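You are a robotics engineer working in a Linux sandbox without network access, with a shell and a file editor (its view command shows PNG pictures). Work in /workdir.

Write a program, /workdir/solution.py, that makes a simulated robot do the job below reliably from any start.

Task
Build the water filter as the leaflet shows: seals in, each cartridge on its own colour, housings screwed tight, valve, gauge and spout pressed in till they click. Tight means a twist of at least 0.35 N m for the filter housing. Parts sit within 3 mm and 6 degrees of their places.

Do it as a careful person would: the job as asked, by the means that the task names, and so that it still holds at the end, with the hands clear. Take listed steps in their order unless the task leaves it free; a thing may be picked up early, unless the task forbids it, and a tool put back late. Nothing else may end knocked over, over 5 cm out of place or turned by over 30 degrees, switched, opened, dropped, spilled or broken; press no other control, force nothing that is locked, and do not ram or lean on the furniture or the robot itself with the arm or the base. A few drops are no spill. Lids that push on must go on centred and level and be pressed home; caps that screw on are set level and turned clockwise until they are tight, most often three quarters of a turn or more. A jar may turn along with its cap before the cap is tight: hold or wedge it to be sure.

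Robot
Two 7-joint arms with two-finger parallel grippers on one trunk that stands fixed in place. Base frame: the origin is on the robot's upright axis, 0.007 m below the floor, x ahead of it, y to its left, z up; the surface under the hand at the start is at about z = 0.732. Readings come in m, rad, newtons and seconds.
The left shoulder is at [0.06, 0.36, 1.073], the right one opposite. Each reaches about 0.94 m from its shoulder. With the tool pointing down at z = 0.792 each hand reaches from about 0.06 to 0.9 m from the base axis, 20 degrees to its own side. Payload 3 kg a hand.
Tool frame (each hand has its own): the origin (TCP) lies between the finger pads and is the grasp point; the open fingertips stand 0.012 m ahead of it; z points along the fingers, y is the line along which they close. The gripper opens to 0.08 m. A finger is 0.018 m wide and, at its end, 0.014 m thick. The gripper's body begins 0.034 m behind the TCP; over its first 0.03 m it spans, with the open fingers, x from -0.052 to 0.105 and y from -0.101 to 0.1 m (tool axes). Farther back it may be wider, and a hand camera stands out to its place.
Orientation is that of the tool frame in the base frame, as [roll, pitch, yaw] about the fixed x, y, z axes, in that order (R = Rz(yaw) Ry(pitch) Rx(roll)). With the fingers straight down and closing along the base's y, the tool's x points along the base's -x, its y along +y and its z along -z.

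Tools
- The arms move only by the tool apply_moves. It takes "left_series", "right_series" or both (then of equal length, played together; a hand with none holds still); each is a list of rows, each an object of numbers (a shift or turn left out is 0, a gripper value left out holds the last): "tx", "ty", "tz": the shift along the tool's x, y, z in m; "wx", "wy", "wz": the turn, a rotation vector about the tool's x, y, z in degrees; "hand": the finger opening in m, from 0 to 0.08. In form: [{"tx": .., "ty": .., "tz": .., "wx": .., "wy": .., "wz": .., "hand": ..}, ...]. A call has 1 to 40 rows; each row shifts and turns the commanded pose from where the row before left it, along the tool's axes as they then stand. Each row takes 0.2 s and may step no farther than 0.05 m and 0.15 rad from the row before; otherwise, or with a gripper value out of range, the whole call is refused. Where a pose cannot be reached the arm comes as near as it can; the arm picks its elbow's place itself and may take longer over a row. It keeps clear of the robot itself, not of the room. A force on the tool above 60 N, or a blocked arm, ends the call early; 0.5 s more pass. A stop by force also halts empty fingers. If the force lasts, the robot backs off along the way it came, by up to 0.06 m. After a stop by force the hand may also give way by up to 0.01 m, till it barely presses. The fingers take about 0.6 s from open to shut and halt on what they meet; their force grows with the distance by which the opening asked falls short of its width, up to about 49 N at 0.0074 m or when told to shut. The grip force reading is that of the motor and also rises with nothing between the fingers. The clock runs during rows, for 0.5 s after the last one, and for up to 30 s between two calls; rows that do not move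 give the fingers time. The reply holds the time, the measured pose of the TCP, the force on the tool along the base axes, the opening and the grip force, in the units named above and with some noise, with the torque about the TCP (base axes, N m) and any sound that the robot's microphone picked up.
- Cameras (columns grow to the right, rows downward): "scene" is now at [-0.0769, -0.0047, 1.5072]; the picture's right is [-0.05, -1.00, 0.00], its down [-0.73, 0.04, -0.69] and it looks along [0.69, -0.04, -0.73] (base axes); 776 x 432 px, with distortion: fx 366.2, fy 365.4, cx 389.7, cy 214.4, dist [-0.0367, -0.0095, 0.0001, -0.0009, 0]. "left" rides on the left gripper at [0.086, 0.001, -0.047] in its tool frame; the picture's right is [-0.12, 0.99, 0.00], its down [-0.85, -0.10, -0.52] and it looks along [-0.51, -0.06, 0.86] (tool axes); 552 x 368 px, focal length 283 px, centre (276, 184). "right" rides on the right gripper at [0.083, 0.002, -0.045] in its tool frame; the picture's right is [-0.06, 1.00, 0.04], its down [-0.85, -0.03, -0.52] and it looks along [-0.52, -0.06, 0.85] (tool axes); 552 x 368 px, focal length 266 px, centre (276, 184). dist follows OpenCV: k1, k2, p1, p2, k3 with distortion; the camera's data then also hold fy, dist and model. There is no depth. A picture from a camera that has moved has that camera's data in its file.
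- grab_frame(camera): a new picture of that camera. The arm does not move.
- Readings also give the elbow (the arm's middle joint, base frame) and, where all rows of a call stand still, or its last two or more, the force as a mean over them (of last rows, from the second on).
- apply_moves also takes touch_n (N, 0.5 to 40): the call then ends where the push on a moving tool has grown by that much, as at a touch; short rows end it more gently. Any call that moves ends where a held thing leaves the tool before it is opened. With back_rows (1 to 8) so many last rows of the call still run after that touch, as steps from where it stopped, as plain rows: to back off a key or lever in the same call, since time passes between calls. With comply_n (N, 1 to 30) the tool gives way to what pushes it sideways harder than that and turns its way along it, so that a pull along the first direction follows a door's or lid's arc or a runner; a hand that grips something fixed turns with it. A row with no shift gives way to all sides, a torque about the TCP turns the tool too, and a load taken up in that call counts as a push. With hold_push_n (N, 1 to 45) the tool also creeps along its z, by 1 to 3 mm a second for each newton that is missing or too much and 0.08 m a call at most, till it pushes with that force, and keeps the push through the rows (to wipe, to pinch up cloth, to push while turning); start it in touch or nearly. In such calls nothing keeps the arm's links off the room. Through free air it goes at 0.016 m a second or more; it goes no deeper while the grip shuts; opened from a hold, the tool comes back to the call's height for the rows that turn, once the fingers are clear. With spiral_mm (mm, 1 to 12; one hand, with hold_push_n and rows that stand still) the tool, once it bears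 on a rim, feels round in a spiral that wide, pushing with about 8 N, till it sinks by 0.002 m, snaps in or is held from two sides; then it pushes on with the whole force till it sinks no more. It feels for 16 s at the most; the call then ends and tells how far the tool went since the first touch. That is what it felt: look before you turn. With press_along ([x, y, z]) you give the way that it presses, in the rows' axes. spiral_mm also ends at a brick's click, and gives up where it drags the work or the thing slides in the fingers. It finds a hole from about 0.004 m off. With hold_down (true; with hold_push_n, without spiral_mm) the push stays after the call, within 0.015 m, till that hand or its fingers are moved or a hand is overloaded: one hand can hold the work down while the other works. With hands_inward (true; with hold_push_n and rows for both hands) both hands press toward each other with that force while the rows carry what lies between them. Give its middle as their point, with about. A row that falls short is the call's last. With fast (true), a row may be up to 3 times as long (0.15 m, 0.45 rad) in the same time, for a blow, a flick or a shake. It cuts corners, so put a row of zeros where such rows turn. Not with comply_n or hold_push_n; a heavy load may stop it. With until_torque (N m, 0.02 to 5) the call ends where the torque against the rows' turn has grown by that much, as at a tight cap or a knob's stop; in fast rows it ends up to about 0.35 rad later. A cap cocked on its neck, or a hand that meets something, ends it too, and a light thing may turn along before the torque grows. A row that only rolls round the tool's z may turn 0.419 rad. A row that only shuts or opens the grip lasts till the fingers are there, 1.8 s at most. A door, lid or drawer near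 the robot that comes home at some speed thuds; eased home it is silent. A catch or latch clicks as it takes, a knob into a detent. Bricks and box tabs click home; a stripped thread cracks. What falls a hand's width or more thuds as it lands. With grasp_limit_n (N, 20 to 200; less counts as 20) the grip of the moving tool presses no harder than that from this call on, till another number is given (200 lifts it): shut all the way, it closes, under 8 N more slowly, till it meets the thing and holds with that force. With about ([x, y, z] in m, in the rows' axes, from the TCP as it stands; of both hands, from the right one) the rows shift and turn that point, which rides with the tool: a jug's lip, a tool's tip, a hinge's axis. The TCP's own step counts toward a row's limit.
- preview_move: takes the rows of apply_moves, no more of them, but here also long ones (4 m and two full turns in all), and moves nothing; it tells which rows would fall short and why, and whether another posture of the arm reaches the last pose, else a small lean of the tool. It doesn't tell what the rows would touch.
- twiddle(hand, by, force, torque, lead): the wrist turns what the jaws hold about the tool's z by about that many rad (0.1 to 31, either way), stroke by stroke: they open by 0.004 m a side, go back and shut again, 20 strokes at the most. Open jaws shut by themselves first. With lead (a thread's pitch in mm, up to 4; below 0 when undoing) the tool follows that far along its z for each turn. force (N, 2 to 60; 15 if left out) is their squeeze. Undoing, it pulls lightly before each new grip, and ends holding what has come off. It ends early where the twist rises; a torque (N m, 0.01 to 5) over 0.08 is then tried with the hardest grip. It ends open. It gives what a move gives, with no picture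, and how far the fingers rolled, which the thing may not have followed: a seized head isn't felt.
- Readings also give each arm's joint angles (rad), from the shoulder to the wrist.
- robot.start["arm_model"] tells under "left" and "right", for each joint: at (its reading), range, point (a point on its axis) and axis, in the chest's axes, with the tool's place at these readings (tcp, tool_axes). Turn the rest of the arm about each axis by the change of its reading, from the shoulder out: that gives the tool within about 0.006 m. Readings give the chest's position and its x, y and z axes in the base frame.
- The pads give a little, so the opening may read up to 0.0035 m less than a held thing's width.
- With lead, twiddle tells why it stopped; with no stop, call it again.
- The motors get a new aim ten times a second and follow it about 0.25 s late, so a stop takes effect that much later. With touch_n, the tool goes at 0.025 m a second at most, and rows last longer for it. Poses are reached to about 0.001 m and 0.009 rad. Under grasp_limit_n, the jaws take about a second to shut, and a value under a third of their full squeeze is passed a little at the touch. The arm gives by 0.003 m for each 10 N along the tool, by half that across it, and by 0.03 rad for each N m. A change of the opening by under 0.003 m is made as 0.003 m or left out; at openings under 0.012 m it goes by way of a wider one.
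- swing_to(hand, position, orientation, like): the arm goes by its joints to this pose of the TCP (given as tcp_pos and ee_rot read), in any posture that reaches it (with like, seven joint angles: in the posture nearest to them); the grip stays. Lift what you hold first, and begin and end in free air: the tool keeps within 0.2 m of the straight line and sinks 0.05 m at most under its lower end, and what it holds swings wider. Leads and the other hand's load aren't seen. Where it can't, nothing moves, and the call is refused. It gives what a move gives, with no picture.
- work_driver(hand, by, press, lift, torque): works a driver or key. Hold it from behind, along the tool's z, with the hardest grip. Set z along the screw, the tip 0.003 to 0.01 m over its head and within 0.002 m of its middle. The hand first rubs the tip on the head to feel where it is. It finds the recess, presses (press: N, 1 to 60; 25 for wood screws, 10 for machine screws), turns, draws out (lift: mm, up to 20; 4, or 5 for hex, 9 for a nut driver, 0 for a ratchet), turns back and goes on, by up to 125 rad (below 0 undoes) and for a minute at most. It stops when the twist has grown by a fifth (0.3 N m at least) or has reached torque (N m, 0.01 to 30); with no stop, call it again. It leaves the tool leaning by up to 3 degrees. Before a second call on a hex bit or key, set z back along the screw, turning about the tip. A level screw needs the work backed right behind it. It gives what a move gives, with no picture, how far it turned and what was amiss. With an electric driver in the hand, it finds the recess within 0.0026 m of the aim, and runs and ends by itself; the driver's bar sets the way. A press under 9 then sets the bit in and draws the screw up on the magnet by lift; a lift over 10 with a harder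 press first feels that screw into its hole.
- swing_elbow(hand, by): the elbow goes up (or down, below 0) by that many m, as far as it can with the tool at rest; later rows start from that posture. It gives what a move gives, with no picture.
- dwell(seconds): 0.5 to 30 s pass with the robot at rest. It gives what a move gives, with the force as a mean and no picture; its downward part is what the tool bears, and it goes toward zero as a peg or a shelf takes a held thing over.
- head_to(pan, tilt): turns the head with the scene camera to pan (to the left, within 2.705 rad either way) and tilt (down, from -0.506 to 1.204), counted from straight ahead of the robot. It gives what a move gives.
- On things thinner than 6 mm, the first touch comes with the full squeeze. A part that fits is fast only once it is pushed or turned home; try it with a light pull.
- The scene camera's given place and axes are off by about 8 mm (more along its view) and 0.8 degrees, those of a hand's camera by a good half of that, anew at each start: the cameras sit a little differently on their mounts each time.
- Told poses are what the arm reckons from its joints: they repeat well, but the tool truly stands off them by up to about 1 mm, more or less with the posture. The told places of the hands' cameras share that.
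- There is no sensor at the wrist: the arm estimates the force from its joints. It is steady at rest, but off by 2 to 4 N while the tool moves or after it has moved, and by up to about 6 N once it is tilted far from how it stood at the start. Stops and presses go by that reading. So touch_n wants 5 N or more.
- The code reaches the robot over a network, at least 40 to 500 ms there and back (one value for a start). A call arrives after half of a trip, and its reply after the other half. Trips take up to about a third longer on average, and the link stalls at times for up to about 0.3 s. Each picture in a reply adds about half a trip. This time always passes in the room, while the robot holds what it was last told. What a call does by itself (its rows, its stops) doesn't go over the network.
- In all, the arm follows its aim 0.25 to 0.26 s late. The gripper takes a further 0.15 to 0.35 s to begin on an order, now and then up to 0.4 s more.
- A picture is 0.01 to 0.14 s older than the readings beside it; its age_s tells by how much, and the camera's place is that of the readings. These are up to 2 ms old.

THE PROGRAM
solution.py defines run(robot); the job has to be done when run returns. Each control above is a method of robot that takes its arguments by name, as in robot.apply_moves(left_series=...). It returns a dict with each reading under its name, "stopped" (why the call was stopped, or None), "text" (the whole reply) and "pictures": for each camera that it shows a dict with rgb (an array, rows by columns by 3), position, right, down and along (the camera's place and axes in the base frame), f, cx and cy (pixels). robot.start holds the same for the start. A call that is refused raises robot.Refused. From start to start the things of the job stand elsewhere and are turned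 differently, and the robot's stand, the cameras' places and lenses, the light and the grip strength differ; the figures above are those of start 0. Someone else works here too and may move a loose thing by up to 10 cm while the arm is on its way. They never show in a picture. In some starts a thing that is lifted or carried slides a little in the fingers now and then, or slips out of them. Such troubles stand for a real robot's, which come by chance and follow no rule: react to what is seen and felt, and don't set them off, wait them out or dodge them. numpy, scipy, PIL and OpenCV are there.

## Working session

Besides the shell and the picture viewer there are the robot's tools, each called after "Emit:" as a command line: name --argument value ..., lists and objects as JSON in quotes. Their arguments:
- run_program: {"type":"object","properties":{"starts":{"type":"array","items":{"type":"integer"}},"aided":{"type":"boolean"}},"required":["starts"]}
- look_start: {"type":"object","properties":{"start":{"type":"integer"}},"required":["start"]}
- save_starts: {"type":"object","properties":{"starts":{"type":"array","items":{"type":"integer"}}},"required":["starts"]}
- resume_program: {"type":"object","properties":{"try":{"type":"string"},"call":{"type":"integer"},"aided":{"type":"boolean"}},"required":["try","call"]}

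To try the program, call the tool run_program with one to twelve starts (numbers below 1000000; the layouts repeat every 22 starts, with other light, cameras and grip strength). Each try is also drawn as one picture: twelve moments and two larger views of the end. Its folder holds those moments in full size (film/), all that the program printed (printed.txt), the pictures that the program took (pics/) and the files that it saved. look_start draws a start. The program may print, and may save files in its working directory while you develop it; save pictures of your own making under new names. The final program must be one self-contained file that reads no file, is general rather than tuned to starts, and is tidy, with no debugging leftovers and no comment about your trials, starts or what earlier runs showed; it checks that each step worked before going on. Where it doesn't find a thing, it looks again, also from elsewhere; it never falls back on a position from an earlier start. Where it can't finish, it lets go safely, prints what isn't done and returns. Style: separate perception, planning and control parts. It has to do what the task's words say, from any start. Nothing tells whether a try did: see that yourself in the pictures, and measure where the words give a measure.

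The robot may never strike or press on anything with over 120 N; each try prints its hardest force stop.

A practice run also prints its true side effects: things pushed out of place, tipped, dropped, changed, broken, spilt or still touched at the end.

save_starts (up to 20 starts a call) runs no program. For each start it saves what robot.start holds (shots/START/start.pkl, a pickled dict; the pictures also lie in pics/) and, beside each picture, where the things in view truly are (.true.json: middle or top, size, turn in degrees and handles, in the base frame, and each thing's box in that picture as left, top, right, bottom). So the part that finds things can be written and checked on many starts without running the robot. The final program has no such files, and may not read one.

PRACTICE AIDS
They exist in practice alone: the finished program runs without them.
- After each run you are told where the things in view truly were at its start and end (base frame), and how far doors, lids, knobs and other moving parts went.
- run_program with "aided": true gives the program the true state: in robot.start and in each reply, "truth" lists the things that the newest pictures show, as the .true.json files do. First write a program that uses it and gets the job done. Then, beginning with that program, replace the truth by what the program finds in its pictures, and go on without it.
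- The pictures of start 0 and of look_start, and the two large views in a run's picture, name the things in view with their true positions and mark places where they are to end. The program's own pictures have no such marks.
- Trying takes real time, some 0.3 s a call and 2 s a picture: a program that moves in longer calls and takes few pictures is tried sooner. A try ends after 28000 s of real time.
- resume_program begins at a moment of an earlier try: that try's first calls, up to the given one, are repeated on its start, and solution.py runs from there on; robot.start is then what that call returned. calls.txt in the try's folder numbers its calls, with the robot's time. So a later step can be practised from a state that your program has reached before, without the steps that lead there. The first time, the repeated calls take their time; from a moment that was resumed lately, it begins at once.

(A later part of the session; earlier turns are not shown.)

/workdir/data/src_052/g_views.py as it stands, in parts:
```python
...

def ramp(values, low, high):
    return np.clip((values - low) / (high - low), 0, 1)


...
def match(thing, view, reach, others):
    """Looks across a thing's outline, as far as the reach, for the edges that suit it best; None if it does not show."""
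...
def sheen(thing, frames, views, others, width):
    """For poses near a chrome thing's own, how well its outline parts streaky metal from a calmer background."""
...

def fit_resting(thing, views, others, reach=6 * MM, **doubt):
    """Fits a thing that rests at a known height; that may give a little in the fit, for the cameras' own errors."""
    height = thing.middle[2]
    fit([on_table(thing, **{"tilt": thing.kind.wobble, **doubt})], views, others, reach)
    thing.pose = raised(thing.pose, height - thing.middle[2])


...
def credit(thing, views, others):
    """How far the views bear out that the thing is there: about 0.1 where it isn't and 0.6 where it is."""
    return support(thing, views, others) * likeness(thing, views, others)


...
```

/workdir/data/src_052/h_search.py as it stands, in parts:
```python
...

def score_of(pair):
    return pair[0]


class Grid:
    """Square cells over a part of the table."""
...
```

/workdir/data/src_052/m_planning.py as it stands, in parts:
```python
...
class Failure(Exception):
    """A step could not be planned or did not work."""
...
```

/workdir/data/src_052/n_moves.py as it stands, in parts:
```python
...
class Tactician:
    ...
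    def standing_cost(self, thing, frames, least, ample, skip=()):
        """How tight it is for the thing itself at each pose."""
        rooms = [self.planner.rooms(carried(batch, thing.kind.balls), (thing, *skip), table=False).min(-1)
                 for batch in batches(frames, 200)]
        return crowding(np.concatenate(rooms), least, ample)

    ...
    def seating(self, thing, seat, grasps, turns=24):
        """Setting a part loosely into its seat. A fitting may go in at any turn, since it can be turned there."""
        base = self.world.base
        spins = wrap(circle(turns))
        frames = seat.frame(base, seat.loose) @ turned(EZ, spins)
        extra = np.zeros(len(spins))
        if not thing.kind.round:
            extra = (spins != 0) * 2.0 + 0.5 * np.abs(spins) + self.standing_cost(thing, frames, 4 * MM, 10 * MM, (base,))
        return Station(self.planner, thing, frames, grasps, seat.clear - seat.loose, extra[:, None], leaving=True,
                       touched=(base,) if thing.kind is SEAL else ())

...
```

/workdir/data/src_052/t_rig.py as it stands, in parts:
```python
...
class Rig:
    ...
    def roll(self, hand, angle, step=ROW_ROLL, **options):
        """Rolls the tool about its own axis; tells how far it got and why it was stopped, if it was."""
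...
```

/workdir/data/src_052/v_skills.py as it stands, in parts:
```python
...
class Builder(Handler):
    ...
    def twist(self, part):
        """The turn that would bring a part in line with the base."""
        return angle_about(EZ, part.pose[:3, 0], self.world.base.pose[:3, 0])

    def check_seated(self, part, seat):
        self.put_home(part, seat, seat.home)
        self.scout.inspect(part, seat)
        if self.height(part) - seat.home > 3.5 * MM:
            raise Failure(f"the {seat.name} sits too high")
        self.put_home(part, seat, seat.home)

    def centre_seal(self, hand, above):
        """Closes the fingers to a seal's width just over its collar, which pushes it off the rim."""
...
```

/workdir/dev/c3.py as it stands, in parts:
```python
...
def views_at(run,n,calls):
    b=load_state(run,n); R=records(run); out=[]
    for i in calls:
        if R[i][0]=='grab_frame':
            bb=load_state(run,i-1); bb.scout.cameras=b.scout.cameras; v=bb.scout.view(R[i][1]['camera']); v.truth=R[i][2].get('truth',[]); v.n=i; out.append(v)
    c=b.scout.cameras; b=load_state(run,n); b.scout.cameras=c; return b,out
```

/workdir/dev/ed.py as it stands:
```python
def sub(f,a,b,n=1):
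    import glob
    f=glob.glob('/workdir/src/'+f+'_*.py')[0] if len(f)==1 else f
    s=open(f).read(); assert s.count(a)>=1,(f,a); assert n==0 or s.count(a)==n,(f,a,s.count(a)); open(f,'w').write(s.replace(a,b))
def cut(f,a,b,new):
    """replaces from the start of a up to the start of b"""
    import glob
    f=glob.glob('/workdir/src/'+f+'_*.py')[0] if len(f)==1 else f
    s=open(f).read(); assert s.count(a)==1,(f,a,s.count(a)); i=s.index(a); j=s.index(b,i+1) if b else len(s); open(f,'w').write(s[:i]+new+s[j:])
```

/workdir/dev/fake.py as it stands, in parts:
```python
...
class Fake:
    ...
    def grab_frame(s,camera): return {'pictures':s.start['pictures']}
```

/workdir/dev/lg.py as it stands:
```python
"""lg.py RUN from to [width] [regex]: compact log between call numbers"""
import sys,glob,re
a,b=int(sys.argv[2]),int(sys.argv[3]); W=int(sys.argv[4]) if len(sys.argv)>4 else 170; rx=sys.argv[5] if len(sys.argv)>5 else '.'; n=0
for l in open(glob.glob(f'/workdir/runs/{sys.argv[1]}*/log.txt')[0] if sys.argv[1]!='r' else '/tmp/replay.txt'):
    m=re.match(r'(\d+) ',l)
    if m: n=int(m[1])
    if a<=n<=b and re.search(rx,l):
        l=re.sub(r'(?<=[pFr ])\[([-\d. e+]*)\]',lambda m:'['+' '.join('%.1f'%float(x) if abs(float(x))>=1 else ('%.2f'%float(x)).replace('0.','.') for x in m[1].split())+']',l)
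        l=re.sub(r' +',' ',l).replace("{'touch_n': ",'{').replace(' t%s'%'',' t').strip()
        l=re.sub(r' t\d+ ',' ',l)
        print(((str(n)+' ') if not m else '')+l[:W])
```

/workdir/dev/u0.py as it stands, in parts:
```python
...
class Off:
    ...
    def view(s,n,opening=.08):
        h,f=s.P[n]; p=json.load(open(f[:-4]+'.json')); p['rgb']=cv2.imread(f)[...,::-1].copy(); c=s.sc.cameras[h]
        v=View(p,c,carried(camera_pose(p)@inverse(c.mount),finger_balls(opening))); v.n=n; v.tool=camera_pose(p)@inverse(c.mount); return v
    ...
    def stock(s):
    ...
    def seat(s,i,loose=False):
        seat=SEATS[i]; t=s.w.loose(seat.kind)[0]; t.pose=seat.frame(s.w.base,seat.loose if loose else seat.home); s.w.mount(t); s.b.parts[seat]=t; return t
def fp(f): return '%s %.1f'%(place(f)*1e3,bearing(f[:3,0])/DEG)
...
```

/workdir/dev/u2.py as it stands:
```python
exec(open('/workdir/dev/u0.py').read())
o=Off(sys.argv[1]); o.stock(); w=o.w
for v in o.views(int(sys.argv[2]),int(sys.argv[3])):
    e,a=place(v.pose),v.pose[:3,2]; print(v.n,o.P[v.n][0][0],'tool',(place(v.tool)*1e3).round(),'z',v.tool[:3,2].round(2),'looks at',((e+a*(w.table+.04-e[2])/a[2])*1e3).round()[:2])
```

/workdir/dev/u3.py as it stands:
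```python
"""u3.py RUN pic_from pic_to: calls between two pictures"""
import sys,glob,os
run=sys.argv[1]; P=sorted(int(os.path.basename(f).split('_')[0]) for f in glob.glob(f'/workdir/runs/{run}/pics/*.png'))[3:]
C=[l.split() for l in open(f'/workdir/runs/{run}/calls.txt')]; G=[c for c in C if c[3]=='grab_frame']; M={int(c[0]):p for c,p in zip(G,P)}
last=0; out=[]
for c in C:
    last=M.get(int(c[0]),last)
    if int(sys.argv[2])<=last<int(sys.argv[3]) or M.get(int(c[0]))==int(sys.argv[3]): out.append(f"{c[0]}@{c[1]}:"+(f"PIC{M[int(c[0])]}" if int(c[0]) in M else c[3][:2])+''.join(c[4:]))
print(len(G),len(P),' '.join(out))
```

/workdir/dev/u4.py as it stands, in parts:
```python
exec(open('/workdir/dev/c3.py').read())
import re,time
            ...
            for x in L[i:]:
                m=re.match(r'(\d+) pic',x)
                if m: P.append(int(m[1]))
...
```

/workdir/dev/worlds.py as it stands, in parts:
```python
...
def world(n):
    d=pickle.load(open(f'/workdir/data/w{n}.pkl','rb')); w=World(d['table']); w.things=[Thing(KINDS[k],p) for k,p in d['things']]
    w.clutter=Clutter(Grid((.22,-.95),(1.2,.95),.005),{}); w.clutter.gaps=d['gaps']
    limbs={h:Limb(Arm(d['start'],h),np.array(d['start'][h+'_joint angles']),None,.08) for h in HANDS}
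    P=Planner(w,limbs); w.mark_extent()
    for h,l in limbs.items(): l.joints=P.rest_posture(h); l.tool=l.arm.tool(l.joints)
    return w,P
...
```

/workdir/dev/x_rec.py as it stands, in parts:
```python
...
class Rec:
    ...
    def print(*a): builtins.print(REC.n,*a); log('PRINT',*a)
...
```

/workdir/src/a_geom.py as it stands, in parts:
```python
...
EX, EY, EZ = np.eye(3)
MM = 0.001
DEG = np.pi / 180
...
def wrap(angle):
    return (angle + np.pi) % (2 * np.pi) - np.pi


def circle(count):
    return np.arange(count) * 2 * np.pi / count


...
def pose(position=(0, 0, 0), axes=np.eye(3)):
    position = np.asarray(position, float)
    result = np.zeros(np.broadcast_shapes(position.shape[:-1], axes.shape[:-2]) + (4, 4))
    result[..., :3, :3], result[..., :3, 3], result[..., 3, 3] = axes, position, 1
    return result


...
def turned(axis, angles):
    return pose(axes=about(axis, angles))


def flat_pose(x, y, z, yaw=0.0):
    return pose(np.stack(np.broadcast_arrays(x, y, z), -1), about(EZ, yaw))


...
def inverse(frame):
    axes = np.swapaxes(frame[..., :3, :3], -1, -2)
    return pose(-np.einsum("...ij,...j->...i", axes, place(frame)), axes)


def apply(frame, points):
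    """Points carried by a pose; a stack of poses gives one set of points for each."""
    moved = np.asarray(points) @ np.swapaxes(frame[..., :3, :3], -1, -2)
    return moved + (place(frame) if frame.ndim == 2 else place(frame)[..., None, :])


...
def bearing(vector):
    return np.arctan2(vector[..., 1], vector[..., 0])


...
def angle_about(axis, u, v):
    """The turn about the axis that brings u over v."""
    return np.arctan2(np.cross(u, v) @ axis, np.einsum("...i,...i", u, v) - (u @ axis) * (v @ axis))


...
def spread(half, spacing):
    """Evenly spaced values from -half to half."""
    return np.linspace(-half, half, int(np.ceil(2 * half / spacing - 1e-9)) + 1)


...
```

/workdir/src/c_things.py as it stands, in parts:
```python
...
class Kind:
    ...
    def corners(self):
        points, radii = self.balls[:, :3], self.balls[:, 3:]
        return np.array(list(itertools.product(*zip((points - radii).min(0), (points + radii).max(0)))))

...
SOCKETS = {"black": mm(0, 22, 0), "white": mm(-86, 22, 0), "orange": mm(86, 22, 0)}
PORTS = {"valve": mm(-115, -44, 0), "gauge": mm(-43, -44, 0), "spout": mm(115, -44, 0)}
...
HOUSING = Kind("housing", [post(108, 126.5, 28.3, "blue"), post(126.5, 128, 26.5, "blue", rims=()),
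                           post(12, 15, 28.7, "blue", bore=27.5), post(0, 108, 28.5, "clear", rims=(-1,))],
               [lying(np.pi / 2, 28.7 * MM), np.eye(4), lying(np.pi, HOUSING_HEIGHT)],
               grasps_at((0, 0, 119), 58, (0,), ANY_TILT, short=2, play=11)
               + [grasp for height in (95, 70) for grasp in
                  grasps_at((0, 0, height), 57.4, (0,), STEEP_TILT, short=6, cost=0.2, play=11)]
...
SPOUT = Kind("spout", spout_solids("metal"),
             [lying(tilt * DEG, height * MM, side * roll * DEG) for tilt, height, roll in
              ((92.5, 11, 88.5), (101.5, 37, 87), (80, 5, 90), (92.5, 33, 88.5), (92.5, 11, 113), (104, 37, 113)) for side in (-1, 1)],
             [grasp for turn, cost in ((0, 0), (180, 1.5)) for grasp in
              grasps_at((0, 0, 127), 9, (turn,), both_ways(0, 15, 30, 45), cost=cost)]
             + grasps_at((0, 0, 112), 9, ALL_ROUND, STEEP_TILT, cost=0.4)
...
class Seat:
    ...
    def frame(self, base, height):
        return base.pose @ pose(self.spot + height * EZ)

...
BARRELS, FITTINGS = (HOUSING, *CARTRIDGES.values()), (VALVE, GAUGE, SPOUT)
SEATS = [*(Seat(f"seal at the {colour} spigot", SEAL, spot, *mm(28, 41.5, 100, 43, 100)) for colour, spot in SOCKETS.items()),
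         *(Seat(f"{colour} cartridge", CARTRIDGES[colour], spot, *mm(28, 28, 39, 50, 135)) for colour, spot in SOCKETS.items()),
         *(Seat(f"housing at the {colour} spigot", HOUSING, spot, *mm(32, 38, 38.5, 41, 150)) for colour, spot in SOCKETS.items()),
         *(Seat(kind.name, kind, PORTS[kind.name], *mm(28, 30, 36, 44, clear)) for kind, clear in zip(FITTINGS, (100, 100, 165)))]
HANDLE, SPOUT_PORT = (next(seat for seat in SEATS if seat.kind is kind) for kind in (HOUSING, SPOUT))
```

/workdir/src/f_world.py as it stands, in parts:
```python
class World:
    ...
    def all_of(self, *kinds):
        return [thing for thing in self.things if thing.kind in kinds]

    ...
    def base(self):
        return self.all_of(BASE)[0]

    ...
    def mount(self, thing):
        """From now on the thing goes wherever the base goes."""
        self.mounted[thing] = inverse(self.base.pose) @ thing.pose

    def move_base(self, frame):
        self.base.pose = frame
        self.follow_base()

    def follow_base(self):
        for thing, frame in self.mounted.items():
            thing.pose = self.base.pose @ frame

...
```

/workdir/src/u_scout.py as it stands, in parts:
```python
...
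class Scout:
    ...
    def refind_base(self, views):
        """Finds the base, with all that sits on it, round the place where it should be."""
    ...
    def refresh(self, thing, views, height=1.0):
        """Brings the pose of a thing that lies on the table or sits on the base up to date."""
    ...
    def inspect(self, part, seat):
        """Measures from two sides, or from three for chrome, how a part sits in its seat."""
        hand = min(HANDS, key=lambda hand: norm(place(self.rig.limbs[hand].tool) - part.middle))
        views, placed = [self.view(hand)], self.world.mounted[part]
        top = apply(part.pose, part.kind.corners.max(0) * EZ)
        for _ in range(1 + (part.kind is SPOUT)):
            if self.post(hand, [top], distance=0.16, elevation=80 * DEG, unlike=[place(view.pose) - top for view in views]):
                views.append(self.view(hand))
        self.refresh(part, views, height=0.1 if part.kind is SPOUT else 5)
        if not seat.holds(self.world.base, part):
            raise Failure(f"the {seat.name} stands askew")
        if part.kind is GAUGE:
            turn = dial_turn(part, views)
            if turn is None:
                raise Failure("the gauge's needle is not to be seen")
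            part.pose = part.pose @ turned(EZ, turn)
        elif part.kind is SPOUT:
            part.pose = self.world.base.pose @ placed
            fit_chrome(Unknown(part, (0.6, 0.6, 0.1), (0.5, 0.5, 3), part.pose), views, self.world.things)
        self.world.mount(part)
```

```bash
cd /workdir && sed -n 1,45p src/b_models.py
```

```text
# ======================================================================================
# Models: the robot
# ======================================================================================

MAX_OPENING = 80 * MM


def ball_grid(xs, ys, zs, radius):
    return mm(*[(x, y, z, radius) for x in xs for y in ys for z in zs])


# In the tool's frame; the finger's y counts outward from the face of its pad.
FINGER_BALLS = np.vstack([ball_grid((-6.5, 6.5), (2.5, 11.5), (9.5, -3.5), 2.5), ball_grid((-2, 2), (7,), (4,), 7),
                          ball_grid((-3, 3), (13,), (-11,), 7), ball_grid((-3, 3), (17,), (-20, -28), 8)])
CAMERA_BALLS = mm((93, 0, -66, 25), (68, 0, -79, 11), (50, 0, -87, 11))
PALM_BALLS = np.vstack([ball_grid((-9, 9), np.linspace(-92, 92, 11), (-46,), 13),
                        ball_grid((0,), np.linspace(-80, 80, 7), (-68, -93), 26),
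                        ball_grid((-42,), (-6, 6), (-55, -73), 14), ball_grid((-22, 22), (-22, 22), (-124,), 20),
                        ball_grid((0,), (-70, 70), (-133,), 27), ball_grid((0,), (0,), (-100,), 34),
                        ball_grid((0,), (0,), (-150, -180, -210, -240), 52)])
TRUNK_BALLS = np.vstack([ball_grid((0,), (-120, 120), (700, 850, 1000), 170), ball_grid((-50,), (0,), (1250, 1450), 150)])


def finger_balls(opening):
    """Both fingers' balls in the tool's frame, for one opening or an array of them."""
    one = FINGER_BALLS + np.asarray(opening)[..., None, None] * np.array([0, 0.5, 0, 0])
    return np.concatenate([one, one * (1, -1, 1, 1)], -2)


def hand_balls(opening):
    fingers = finger_balls(opening)
    rigid = np.vstack([PALM_BALLS, CAMERA_BALLS])
    return np.concatenate([fingers, np.broadcast_to(rigid, fingers.shape[:-2] + rigid.shape)], -2)


class Arm:
    """Kinematics of one arm, as a product of turns about its joints' axes."""

    SWIVELS = np.array([0, 4, -4, 10, -10, 18, -18, 28, -28, 40, -40, 55, -55, 75, -75, 100, -100, 135, -135, 180]) * DEG
    LEVERS = np.array([0.75, 0.75, 0.5, 0.55, 0.25, 0.25, 0.12])
    STRAIGHT_ELBOW = 0.47

    def __init__(self, start, hand):
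```

```bash
cd /workdir && cat > dev/probe.py <<'EOF'
import pickle
def run(robot):
    s=robot.start; pickle.dump({k:v for k,v in s.items() if k!='pictures'},open('probe.pkl','wb'))
    print([l for l in s['text'].split('\n') if not l.startswith(('left','chest','head'))])
    robot.grab_frame(camera='right')
    raise SystemExit('probe only')
EOF
cp dev/probe.py solution.py; OMP_NUM_THREADS=1 python dev/u2.py 054_start240 74 82; python dev/lg.py 050_start214 50 60 300
```

```text
74 r tool [ 843. -291.  827.] z [ 0.28  0.12 -0.95] looks at [ 854. -297.]
82 r tool [ 729. -329.  888.] z [ 0.31  0.13 -0.94] looks at [ 810. -278.]
50 r grip 80 p[786.6 -158.7 789.4] F[.00 -.80 .00] T[ 0.03 -0.16 -0.13] w79.7
51 r swing p[784.0 -270.0 822.6] F[-.90 -.50 .80] T[ 0.07 -0.16 0.03] w79.7 q[ 0.13 0.87 -0.01 1.4 0. 0.87 -0.97]
52 pic right
52 refresh base moved [.21 -.10 .00] 0.1deg sup 0.70 like 0.66 TE [-.32 .13 .75] yaw 3.0 tilt 0
53 r rows5 {8.0} p[784.2 -270.3 762.2] F[1.1 -1.2 .30] T[0.16 0.08 0.18] w79.7
54 r grip 0 p[784.4 -270.3 762.1] F[5.7 -1.4 1.6] T[0.79 1.99 0.43] w71.3
55 r rows16 p[773.1 -256.9 761.9] F[-8.8 4.6 2.7] T[ 0.56 -1.29 0.41] w70.8 ['stopped in row 9 (right hand): F passed its limit at 60 N (the readings are from after the stop); the commanded pose is now the measured one']
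56 r grip 80 p[769.7 -257.8 762.5] F[-14.8 .10 5.0] T[-0.08 -3.31 -0.29] w70.8 ['stopped in row 1 (right hand): F passed its limit at 131 N (the readings are from after the stop); the commanded pose is now the measured one']
57 r rows2 p[765.1 -260.5 808.7] F[1.0 -.90 -29.2] T[0.61 0.17 0.03] w70.8
58 r swing p[780.2 -333.8 869.6] F[1.1 -1.6 -26.3] T[ 0.7 0.19 -0.11] w70.8 q[-0.03 0.78 0.01 1.43 0.35 0.98 -1.68]
59 pic right
60 r swing p[806.1 -219.4 882.5] F[1.3 -2.5 -28.4] T[0.21 0.6 0.04] w70.8 q[ 0.11 0.91 0.19 1.17 -0.39 1.12 -2.76]
```

Emit:
resume_program --try "054_start240" --call 59

```text
start 240: the program crashed; ended at 182 s after 1 calls; force stops 0; side effects: filter base is still touched; picture: runs/059_start240/film.png
truly, at the start (base frame, m): filter base middle [0.878, -0.163, 0.749], turned -77.0 degrees; red seal middle [0.545, -0.316, 0.74], turned 177.0 degrees; white sediment cartridge middle [0.521, -0.41, 0.774], turned 55.0 degrees; red seal middle [0.54, -0.234, 0.74], turned 15.0 degrees; black carbon cartridge middle [0.637, -0.296, 0.774], turned -179.0 degrees; red seal middle [0.529, -0.151, 0.74], turned -167.0 degrees; orange mineral cartridge middle [0.702, -0.17, 0.774], turned 78.0 degrees; filter housing middle [0.753, 0.064, 0.752], turned 174.0 degrees; filter housing middle [0.632, -0.068, 0.752], turned 39.0 degrees; filter housing middle [0.383, 0.087, 0.752], turned -117.0 degrees; inlet valve middle [0.485, -0.044, 0.732], turned -54.0 degrees; pressure gauge middle [0.677, 0.204, 0.741], turned 89.0 degrees; swan neck spout middle [0.497, 0.077, 0.807], turned 110.0 degrees; seal rest middle [0.537, -0.232, 0.731], turned 94.0 degrees; chilli cup middle [0.62, -0.512, 0.741], turned 138.0 degrees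; turmeric cup middle [0.533, -0.495, 0.741], turned 17.0 degrees
truly, at the end (base frame, m): filter base middle [0.796, -0.29, 0.749], turned -100.0 degrees; red seal middle [0.545, -0.316, 0.74], turned 177.0 degrees; white sediment cartridge middle [0.521, -0.41, 0.774], turned 55.0 degrees; red seal middle [0.54, -0.234, 0.74], turned 15.0 degrees; black carbon cartridge middle [0.637, -0.296, 0.774], turned -179.0 degrees; red seal middle [0.529, -0.151, 0.74], turned -167.0 degrees; orange mineral cartridge middle [0.702, -0.17, 0.774], turned 78.0 degrees; filter housing middle [0.753, 0.064, 0.752], turned 174.0 degrees; filter housing middle [0.632, -0.068, 0.752], turned 39.0 degrees; filter housing middle [0.383, 0.087, 0.752], turned -117.0 degrees; inlet valve middle [0.485, -0.044, 0.732], turned -54.0 degrees; pressure gauge middle [0.677, 0.204, 0.741], turned 89.0 degrees; swan neck spout middle [0.497, 0.077, 0.807], turned 110.0 degrees; cardamom cup middle [0.734, -0.497, 0.741], turned -176.0 degrees; chilli cup middle [0.62, -0.512, 0.741], turned 138.0 degrees; turmeric cup middle [0.533, -0.495, 0.741], turned 17.0 degrees
['t: 181.7', 'right_tcp_pos: [0.7246, -0.3959, 0.7722]', 'right_ee_rot: [3.138, 0.319, -3.075]', 'right_contact_force: [-1.0, 7.7, 2.2]', 'right_ft_torque: [0.08, -0.14, 0.34]', 'right_width: 0.0211', 'right_grip_force: 56.8', 'right_joint angles: [-0.044, 0.744, 0.007, 1.937, 0.222, 0.147, -0.319]', 'right_elbow: [0.3341, -0.371, 1.2499]', "right joints allow a turn about the tool's z of: [2.967, -4.363]"]
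probe only
```

Emit:
resume_program --try "054_start240" --call 60

```text
start 240: the program crashed; ended at 184 s after 1 calls; force stops 0; side effects: none; picture: runs/060_start240/film.png
truly, at the start (base frame, m): filter base middle [0.878, -0.163, 0.749], turned -77.0 degrees; red seal middle [0.545, -0.316, 0.74], turned 177.0 degrees; white sediment cartridge middle [0.521, -0.41, 0.774], turned 55.0 degrees; red seal middle [0.54, -0.234, 0.74], turned 15.0 degrees; black carbon cartridge middle [0.637, -0.296, 0.774], turned -179.0 degrees; red seal middle [0.529, -0.151, 0.74], turned -167.0 degrees; orange mineral cartridge middle [0.702, -0.17, 0.774], turned 78.0 degrees; filter housing middle [0.753, 0.064, 0.752], turned 174.0 degrees; filter housing middle [0.632, -0.068, 0.752], turned 39.0 degrees; filter housing middle [0.383, 0.087, 0.752], turned -117.0 degrees; inlet valve middle [0.485, -0.044, 0.732], turned -54.0 degrees; pressure gauge middle [0.677, 0.204, 0.741], turned 89.0 degrees; swan neck spout middle [0.497, 0.077, 0.807], turned 110.0 degrees; seal rest middle [0.537, -0.232, 0.731], turned 94.0 degrees; chilli cup middle [0.62, -0.512, 0.741], turned 138.0 degrees; turmeric cup middle [0.533, -0.495, 0.741], turned 17.0 degrees
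truly, at the end (base frame, m): filter base middle [0.796, -0.29, 0.749], turned -100.0 degrees; red seal middle [0.545, -0.316, 0.74], turned 177.0 degrees; white sediment cartridge middle [0.521, -0.41, 0.774], turned 55.0 degrees; red seal middle [0.54, -0.234, 0.74], turned 15.0 degrees; black carbon cartridge middle [0.637, -0.296, 0.774], turned -179.0 degrees; red seal middle [0.529, -0.151, 0.74], turned -167.0 degrees; orange mineral cartridge middle [0.702, -0.17, 0.774], turned 78.0 degrees; filter housing middle [0.753, 0.064, 0.752], turned 174.0 degrees; filter housing middle [0.632, -0.068, 0.752], turned 39.0 degrees; filter housing middle [0.383, 0.087, 0.752], turned -117.0 degrees; inlet valve middle [0.485, -0.044, 0.732], turned -54.0 degrees; pressure gauge middle [0.677, 0.204, 0.741], turned 89.0 degrees; swan neck spout middle [0.497, 0.077, 0.807], turned 110.0 degrees; cardamom cup middle [0.734, -0.497, 0.741], turned -176.0 degrees; chilli cup middle [0.62, -0.512, 0.741], turned 138.0 degrees; turmeric cup middle [0.533, -0.495, 0.741], turned 17.0 degrees
['t: 183.4', 'right_tcp_pos: [0.7247, -0.396, 0.7726]', 'right_ee_rot: [3.138, 0.321, -3.07]', 'right_contact_force: [-0.9, 1.1, -0.3]', 'right_mean force: [-1.33, 1.18, -0.66]', 'right_ft_torque: [-0.35, -0.1, -0.27]', 'right_width: 0.0303', 'right_grip_force: 0.0', 'right_joint angles: [-0.045, 0.742, 0.01, 1.939, 0.22, 0.145, -0.325]', 'right_elbow: [0.3341, -0.3721, 1.2498]', "right joints allow a turn about the tool's z of: [2.967, -4.363]"]
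probe only
```

```bash
cd /workdir && python - <<'EOF'
import cv2,glob,numpy as np
L=[cv2.imread(f) for r in ('059','060') for f in sorted(glob.glob(f'runs/{r}_start240/pics/*right.png'))[-1:]]
cv2.imwrite('dev/a.png',np.hstack(L))
EOF
python dev/u3.py 054_start240 148 260 | sed 's/ [0-9]*@[0-9.]*:sw/ s/g; s/:ap//g'
```

```text
357 357 120@314.0:PIC148 121@314.3:PIC149 122@318.4 123@318.6:PIC151 124@318.9:PIC152 125@321.2 126@322.2 127@323.6 128@324.8 s s s 132@331.7:PIC161 s 134@336.6:PIC163 s 136@339.6:PIC165 s s s 140@346.9:PIC169 s 142@349.6:PIC172 s 144@353.7:PIC174 s 146@355.5:PIC176 s 148@359.3:PIC178 s s 151@365.3:PIC181 s 153@368.2:PIC184 s 155@370.4:PIC186 s 157@372.2:PIC188 s 159@375.6:PIC190 160@405.9 s 162@408.7:PIC194 163@410.0 164@412.9 165@416.4 166@419.3 167@421.4 168@421.6:PIC200 s 170@427.1:PIC202 171@429.5 s s 174@433.7:PIC207 175@437.4 176@438.8 177@440.5 s s s s 182@449.9:PIC215 183@450.2:PIC216 184@454.0 185@454.3:PIC219 186@454.6:PIC220 187@457.0 188@458.6 189@459.8 190@461.4 s 192@462.8:PIC226 193@464.0 194@467.0 195@470.3 196@473.2 197@475.3 198@475.5:PIC232 s 200@480.8:PIC235 201@487.5 s 203@489.9:PIC238 204@493.7 205@495.6 206@498.3 207@499.4 208@500.5 s s s 212@508.6:PIC248 s 214@514.0:PIC250 s 216@520.9:PIC252 s s s s 221@532.7:PIC257 s 223@538.0:PIC260
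```

Emit:
resume_program --try "054_start240" --call 126

```text
start 240: the program crashed; ended at 323 s after 1 calls; force stops 1, the hardest at 60 N; side effects: none; picture: runs/061_start240/film.png
truly, at the start (base frame, m): filter base middle [0.878, -0.163, 0.749], turned -77.0 degrees; red seal middle [0.545, -0.316, 0.74], turned 177.0 degrees; white sediment cartridge middle [0.521, -0.41, 0.774], turned 55.0 degrees; red seal middle [0.54, -0.234, 0.74], turned 15.0 degrees; black carbon cartridge middle [0.637, -0.296, 0.774], turned -179.0 degrees; red seal middle [0.529, -0.151, 0.74], turned -167.0 degrees; orange mineral cartridge middle [0.702, -0.17, 0.774], turned 78.0 degrees; filter housing middle [0.753, 0.064, 0.752], turned 174.0 degrees; filter housing middle [0.632, -0.068, 0.752], turned 39.0 degrees; filter housing middle [0.383, 0.087, 0.752], turned -117.0 degrees; inlet valve middle [0.485, -0.044, 0.732], turned -54.0 degrees; pressure gauge middle [0.677, 0.204, 0.741], turned 89.0 degrees; swan neck spout middle [0.497, 0.077, 0.807], turned 110.0 degrees; seal rest middle [0.537, -0.232, 0.731], turned 94.0 degrees; chilli cup middle [0.62, -0.512, 0.741], turned 138.0 degrees; turmeric cup middle [0.533, -0.495, 0.741], turned 17.0 degrees
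truly, at the end (base frame, m): filter base middle [0.798, -0.289, 0.749], turned -100.0 degrees; red seal middle [0.82, -0.294, 0.754], turned -118.0 degrees; white sediment cartridge middle [0.521, -0.41, 0.774], turned 55.0 degrees; red seal middle [0.834, -0.21, 0.764], turned -136.0 degrees; black carbon cartridge middle [0.637, -0.296, 0.774], turned -179.0 degrees; red seal middle [0.533, -0.151, 0.74], turned -167.0 degrees; orange mineral cartridge middle [0.702, -0.17, 0.774], turned 78.0 degrees; filter housing middle [0.753, 0.064, 0.752], turned 174.0 degrees; filter housing middle [0.632, -0.068, 0.752], turned 39.0 degrees; filter housing middle [0.383, 0.087, 0.752], turned -117.0 degrees; inlet valve middle [0.485, -0.044, 0.732], turned -54.0 degrees; pressure gauge middle [0.677, 0.204, 0.741], turned 89.0 degrees; swan neck spout middle [0.497, 0.077, 0.807], turned 110.0 degrees; seal rest middle [0.542, -0.231, 0.731], turned 94.0 degrees; cardamom cup middle [0.734, -0.497, 0.741], turned -176.0 degrees; fittings block middle [0.574, 0.072, 0.735], turned 110.0 degrees
['t: 322.2', 'right_tcp_pos: [0.813, -0.2233, 0.7801]', 'right_ee_rot: [-3.138, 0.0, 2.18]', 'right_contact_force: [-3.0, 0.1, -0.6]', 'right_mean force: [-2.3, -1.18, 2.94]', 'right_ft_torque: [-0.15, -0.3, 0.12]', 'right_width: 0.0082', 'right_grip_force: 0.0', 'right_joint angles: [0.192, 1.091, -0.021, 1.105, 0.021, 0.948, 1.133]', 'right_elbow: [0.3731, -0.3011, 1.1448]', "right joints allow a turn about the tool's z of: [1.047, -5.061]", 'stops so far: 1, the hardest at 60 N', 'stopped in row 1 (right hand): the force on the tool passed its limit at 60 N (the readings are from after the stop); the commanded pose is now the measured one']
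probe only
```

```bash
cd /workdir && python - <<'EOF'
import cv2,glob,numpy as np
L=[cv2.imread(f) for f in ['runs/054_start240/pics/151_left.png','runs/054_start240/pics/152_right.png',sorted(glob.glob('runs/061_start240/pics/*right.png'))[-1]]]
cv2.imwrite('dev/a.png',np.hstack(L))
EOF
OMP_NUM_THREADS=1 python dev/u2.py 054_start240 148 152; cp data/solution_054.py solution.py
```

```text
148 l tool [803. -49. 877.] z [ 0.4  -0.61 -0.69] looks at [ 833. -238.]
149 r tool [ 813. -223.  838.] z [ 0.  0. -1.] looks at [ 802. -225.]
151 l tool [803. -49. 877.] z [ 0.4  -0.61 -0.69] looks at [ 833. -238.]
152 r tool [ 813. -223.  785.] z [ 0.  0. -1.] looks at [ 786. -194.]
```

View /workdir/dev/a.png

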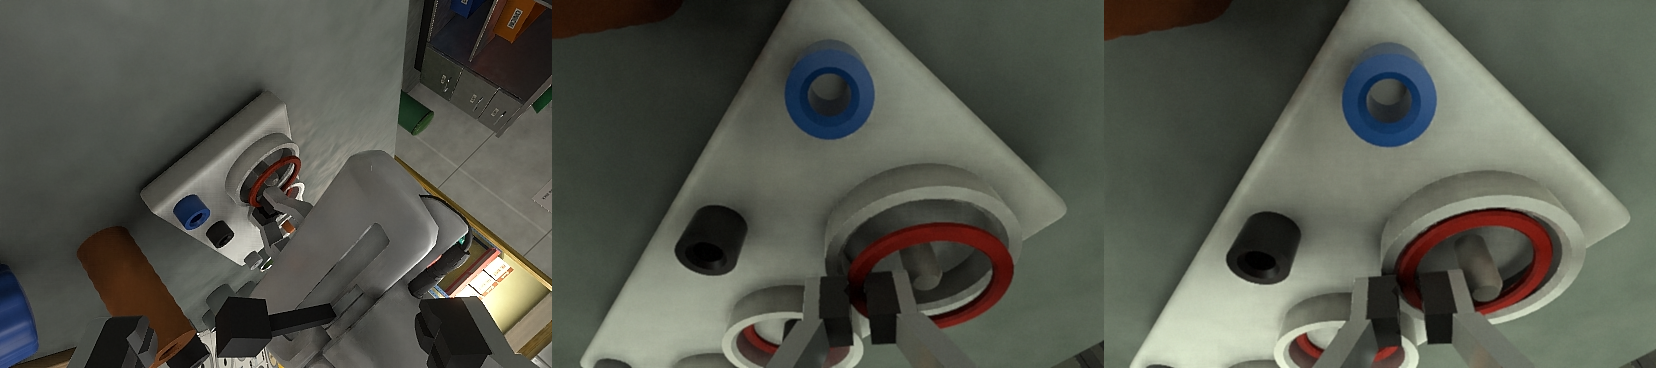

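```bash
cd /workdir && grep -n "def spread" -A4 src/a_geom.py; cat dev/t11.py | head -30; cat > dev/u6.py <<'EOF'
exec(open('/workdir/dev/u0.py').read())
def curve(t,V,w,width=1.3):
    p=t.pose; out=[]
    for a in circle(12):
        t.pose=p@turned(EZ,a); out.append(sheen(t,t.pose@turned(EZ,np.arange(-15,15)*DEG),V,w.things,width))
    t.pose=p; return np.roll(np.concatenate(out),-15)
def tell(c):
    b=c.argmax(); far=np.abs(wrap((np.arange(360)-b)*DEG))>15*DEG; r=np.where(far,c,-9).argmax()
    return 'best %d %.3f rival %d %.3f median %.3f'%(b,c[b],r,c[r],np.median(c))
if __name__=='__main__':
    o=Off('054_start240'); o.stock(); w=o.w; sc=o.sc
    for i in range(11): o.seat(i)
    t=o.seat(11,True); w.move_base(flat_pose(.817,-.309,w.table,-121*DEG))
    for a,b in ((999,1004),(1012,1017),(1030,1034),(1057,1061),(1071,1075),(1107,1111),(1121,1125),(1165,1170),(1208,1212),(1222,1228),(1243,1248)):
        V=[o.view(n,.02) for n in o.P if a<=n<=b]; fit_resting(w.base,V,w.things,8*MM); w.follow_base()
        print(a,fp(w.base.pose),tell(curve(t,V,w)))
EOF
OMP_NUM_THREADS=1 python dev/u6.py
```

```text
170:def spread(half, spacing):
171-    """Evenly spaced values from -half to half."""
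172-    return np.linspace(-half, half, int(np.ceil(2 * half / spacing - 1e-9)) + 1)
173-
174-
import glob,re,sys
kind=sys.argv[1]
for f in sorted(glob.glob('runs/0[345]*/log.txt')):
    L=open(f).read().split('\n'); by=None; out=[]; n=0
    for l in L:
        l=re.sub(r'\s+\]',']',re.sub(r'\[\s+','[',re.sub(r'\s+',' ',l)))
        m=re.match(r' ?(\d+) ',l)
        if m: n=m.group(1)
        m=re.search(r'refresh base.*yaw (\S+)',l)
        if m: by=float(m.group(1))
        m=re.search(r'refresh %s moved .*? (\S+)deg sup (\S+).* r\[\S+ \S+ (\S+)\] TE .* yaw (\S+)'%kind,l)
        if m and by is not None:
            tr=(float(m.group(4))-by+180)%360-180; out.append('%s:%.1f/%.0f'%(n,float(m.group(3)),tr))
    if out: print(f[5:8],f[14:-8],' '.join(out[-4:]),end=' | ')
999 [ 816.246 -307.305  724.684] -122.6 best 156 0.320 rival 141 0.296 median 0.207
1012 [ 814.414 -308.146  724.684] -123.6 best 148 0.326 rival 185 0.271 median 0.213
1030 [ 814.861 -309.413  724.684] -125.0 best 338 0.236 rival 284 0.220 median 0.158
1057 [ 817.506 -309.274  724.684] -125.7 best 175 0.356 rival 22 0.305 median 0.228
1071 [ 815.333 -310.545  724.684] -124.1 best 137 0.389 rival 75 0.365 median 0.246
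1107 [ 812.168 -310.023  724.684] -121.4 best 127 0.308 rival 93 0.304 median 0.216
1121 [ 816.636 -307.214  724.684] -121.1 best 86 0.375 rival 52 0.328 median 0.252
1165 [ 817.11  -308.344  724.684] -121.0 best 67 0.222 rival 94 0.213 median 0.125
1208 [ 816.618 -308.559  724.684] -121.0 best 69 0.193 rival 30 0.188 median 0.109
1222 [ 816.014 -308.551  724.684] -121.2 best 143 0.707 rival 128 0.602 median 0.525
1243 [ 816.573 -309.809  724.684] -121.1 best 145 0.644 rival 130 0.505 median 0.384
```

```bash
cd /workdir && cat > dev/u7.py <<'EOF'
exec(open('/workdir/dev/c3.py').read())
import re,time
src=open('/workdir/dev/u6.py').read(); exec(src[src.index('def curve'):src.index("if __name__")])
for f in sorted(glob.glob('/workdir/runs/05[1-3]*/log.txt')):
    run=f.split('/')[-2]; P=[]; by=None
    for l in open(f):
        m=re.match(r'(\d+) pic',l)
        if m: P.append(int(m[1]))
        m=re.search(r'refresh base.*yaw (\S+)',l)
        if m: by=float(m[1])
        m=re.search(r'refresh spout moved .* r\[.* yaw (\S+)',l)
        if m:
            b,V=views_at(run,P[-1],P[-3:]); w=b.world; t=w.all_of(SPOUT)[0]
            if t not in w.mounted: continue
            rl=inverse(w.base.pose)@t.pose; est=bearing(rl[:3,0])/DEG; t.pose=SPOUT_PORT.frame(w.base,rl[2,3])
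            print(run[:3],run[9:],P[-1],'true %.0f est %.0f'%((float(m[1])-by)%360,est%360),tell(curve(t,V,w)),flush=True)
EOF
OMP_NUM_THREADS=1 timeout 560 python dev/u7.py | awk '{print $2,$3,$5,$7,"|",$9,$10,"|",$12,$13,"|",$15}' | paste - - | column -t
```

```text
bash: column: command not found
```

```bash
cd /workdir && OMP_NUM_THREADS=1 timeout 560 python dev/u7.py > /tmp/o.txt; awk '{print $2,$3,$5,$7,"|",$9,$10,"|",$12,$13,"|",$15}' /tmp/o.txt | paste - -
```

```text
214 728 358 359 | 358 0.859 | 94 0.617 | 0.555	214 750 0 1 | 1 0.891 | 118 0.630 | 0.556
198 669 1 1 | 1 0.862 | 18 0.610 | 0.519	198 687 0 0 | 1 0.861 | 17 0.605 | 0.524
199 748 0 359 | 0 0.780 | 138 0.638 | 0.543	199 771 0 359 | 1 0.727 | 138 0.562 | 0.465
200 738 3 3 | 3 0.803 | 241 0.583 | 0.523	200 756 1 0 | 0 0.867 | 19 0.603 | 0.522
201 732 0 1 | 1 0.900 | 33 0.649 | 0.558	201 750 359 0 | 0 0.835 | 22 0.592 | 0.506
202 659 0 359 | 0 0.765 | 23 0.552 | 0.442	202 679 1 1 | 1 0.780 | 20 0.607 | 0.475
203 708 0 0 | 0 0.863 | 17 0.603 | 0.541	203 727 1 0 | 0 0.885 | 18 0.584 | 0.522
208 674 1 1 | 2 0.809 | 25 0.578 | 0.492	208 695 0 360 | 0 0.822 | 80 0.583 | 0.506
209 694 1 0 | 0 0.864 | 26 0.617 | 0.535	209 713 1 0 | 1 0.842 | 26 0.615 | 0.524
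210 705 1 1 | 1 0.857 | 21 0.685 | 0.573	210 729 0 1 | 2 0.842 | 17 0.715 | 0.587
211 817 0 1 | 1 0.808 | 343 0.615 | 0.538	211 840 359 0 | 0 0.804 | 341 0.601 | 0.537
212 748 359 1 | 359 0.579 | 80 0.457 | 0.374	212 766 359 1 | 3 0.772 | 343 0.596 | 0.518
213 622 0 360 | 0 0.767 | 82 0.568 | 0.511	213 645 0 0 | 1 0.770 | 19 0.553 | 0.485
215 652 1 0 | 0 0.765 | 17 0.575 | 0.445	215 677 0 2 | 2 0.851 | 34 0.650 | 0.537
216 708 1 1 | 1 0.790 | 18 0.594 | 0.538	216 726 0 0 | 1 0.821 | 331 0.581 | 0.521
219 694 359 360 | 0 0.695 | 18 0.553 | 0.464	219 712 359 360 | 359 0.704 | 16 0.540 | 0.465
236 764 0 0 | 1 0.906 | 113 0.700 | 0.599	236 782 0 1 | 2 0.883 | 112 0.661 | 0.589
```

```bash
cd /workdir && cat > /tmp/e.py <<'EOF'
exec(open('/workdir/dev/ed.py').read())
sub('g','''def fit_resting(''','''def face_chrome(thing, views, others):
    """Turns an upright chrome thing to where, all round its axis, its sheen is best; the way it faces now has a small lead."""
    found = []
    for index, sector in enumerate(thing.pose @ turned(EZ, circle(12))):
        thing.pose, frames = sector, sector @ turned(EZ, spread(15 * DEG, DEG))
        found += zip(sheen(thing, frames, views, others, 1.3) + 0.04 * (index == 0), frames)
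    thing.pose = max(found, key=score_of)[1]


def fit_resting(''')
sub('h','''def score_of(pair):
    return pair[0]


''','')
sub('g','''def ramp(values''','''def score_of(pair):
    return pair[0]


def ramp(values''')
sub('u','''        views, placed = [self.view(hand)], self.world.mounted[part]
        top = apply(part.pose, part.kind.corners.max(0) * EZ)
''','''        views, top = [self.view(hand)], apply(part.pose, part.kind.corners.max(0) * EZ)
''')
sub('u','''        self.refresh(part, views, height=0.1 if''','''        if part.kind is SPOUT:
            self.refresh(self.world.base, views)
            face_chrome(part, views, self.world.things)
            self.world.mount(part)
        placed = self.world.mounted[part]
        self.refresh(part, views, height=0.1 if''')
sub('c','''HANDLE, SPOUT_PORT = (next(seat for seat in SEATS if seat.kind is kind) for kind in (HOUSING, SPOUT))
''','''HANDLE, SPOUT_PORT = (next(seat for seat in SEATS if seat.kind is kind) for kind in (HOUSING, SPOUT))


def turn_home(kind, spin):
    """The turn that brings a part in its seat back in line with the base. The spout's neck cannot pass the housing beside it."""
    limit = bearing(SOCKETS["orange"] - PORTS["spout"]) if kind is SPOUT else np.pi
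    return (limit - spin) % (2 * np.pi) - limit
''')
sub('n','''            extra = (spins != 0) * 2.0 + 0.5 * np.abs(spins) + self.standing_cost(thing, frames, 4 * MM, 10 * MM, (base,))
''','''            extra = (spins != 0) * 2.0 + 0.5 * np.abs(turn_home(thing.kind, spins))
            extra += self.standing_cost(thing, frames, 4 * MM, 10 * MM, (base,))
''')
sub('n','spins = wrap(circle(turns))','spins = circle(turns)')
sub('v','''        return angle_about(EZ, part.pose[:3, 0], self.world.base.pose[:3, 0])
''','''        return turn_home(part.kind, angle_about(EZ, self.world.base.pose[:3, 0], part.pose[:3, 0]))
''')
sub('v','''            raise Failure(f"the {seat.name} sits too high")
''','''            raise Failure(f"the {seat.name} sits too high")
        if seat.kind in FITTINGS and abs(self.twist(part)) > 6 * DEG:
            raise Failure(f"the {seat.name} faces the wrong way")
''')
EOF
python /tmp/e.py; cat > dev/u8.py <<'EOF'
__name__='x'; exec(open('/workdir/dev/u6.py').read())
o=Off('054_start240'); o.stock(); w=o.w; sc=o.sc
for i in range(11): o.seat(i)
t=o.seat(11,True); w.move_base(flat_pose(.817,-.309,w.table,-121*DEG)); ims=[]
for a,b in ((999,1004),(1012,1017),(1030,1034),(1057,1061),(1071,1075),(1107,1111),(1121,1125),(1165,1170),(1208,1212),(1222,1228),(1243,1248)):
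    V=[o.view(n,.02) for n in o.P if a<=n<=b]
    try: sc.refind_base(V)
    except Failure as e: print(e)
    print(a,fp(w.base.pose),'%.2f'%credit(w.base,V,w.things),tell(curve(t,V,w)))
EOF
OMP_NUM_THREADS=1 python dev/u8.py
```

```text
999 [ 771.477 -297.263  724.684] -100.6 0.50 best 151 0.740 rival 132 0.607 median 0.483
1012 [ 772.059 -295.707  724.684] -100.5 0.48 best 132 0.338 rival 116 0.321 median 0.247
1030 [ 771.365 -296.244  724.684] -100.4 0.60 best 329 0.717 rival 164 0.706 median 0.640
1057 [ 771.575 -296.146  724.684] -100.5 0.56 best 164 0.768 rival 149 0.571 median 0.464
1071 [ 799.262 -306.565  724.684] -113.3 0.64 best 139 0.758 rival 123 0.669 median 0.554
1107 [ 799.472 -307.057  724.684] -113.2 0.55 best 143 0.592 rival 127 0.518 median 0.399
1121 [ 816.617 -307.215  724.684] -121.1 0.33 best 86 0.376 rival 52 0.327 median 0.252
1165 [ 816.992 -308.409  724.684] -121.1 0.58 best 67 0.226 rival 95 0.213 median 0.124
1208 [ 816.619 -308.566  724.684] -121.0 0.59 best 69 0.194 rival 30 0.188 median 0.109
1222 [ 816.448 -308.219  724.684] -121.0 0.44 best 142 0.638 rival 127 0.562 median 0.486
1243 [ 816.545 -309.813  724.684] -121.1 0.48 best 145 0.641 rival 130 0.503 median 0.382
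```

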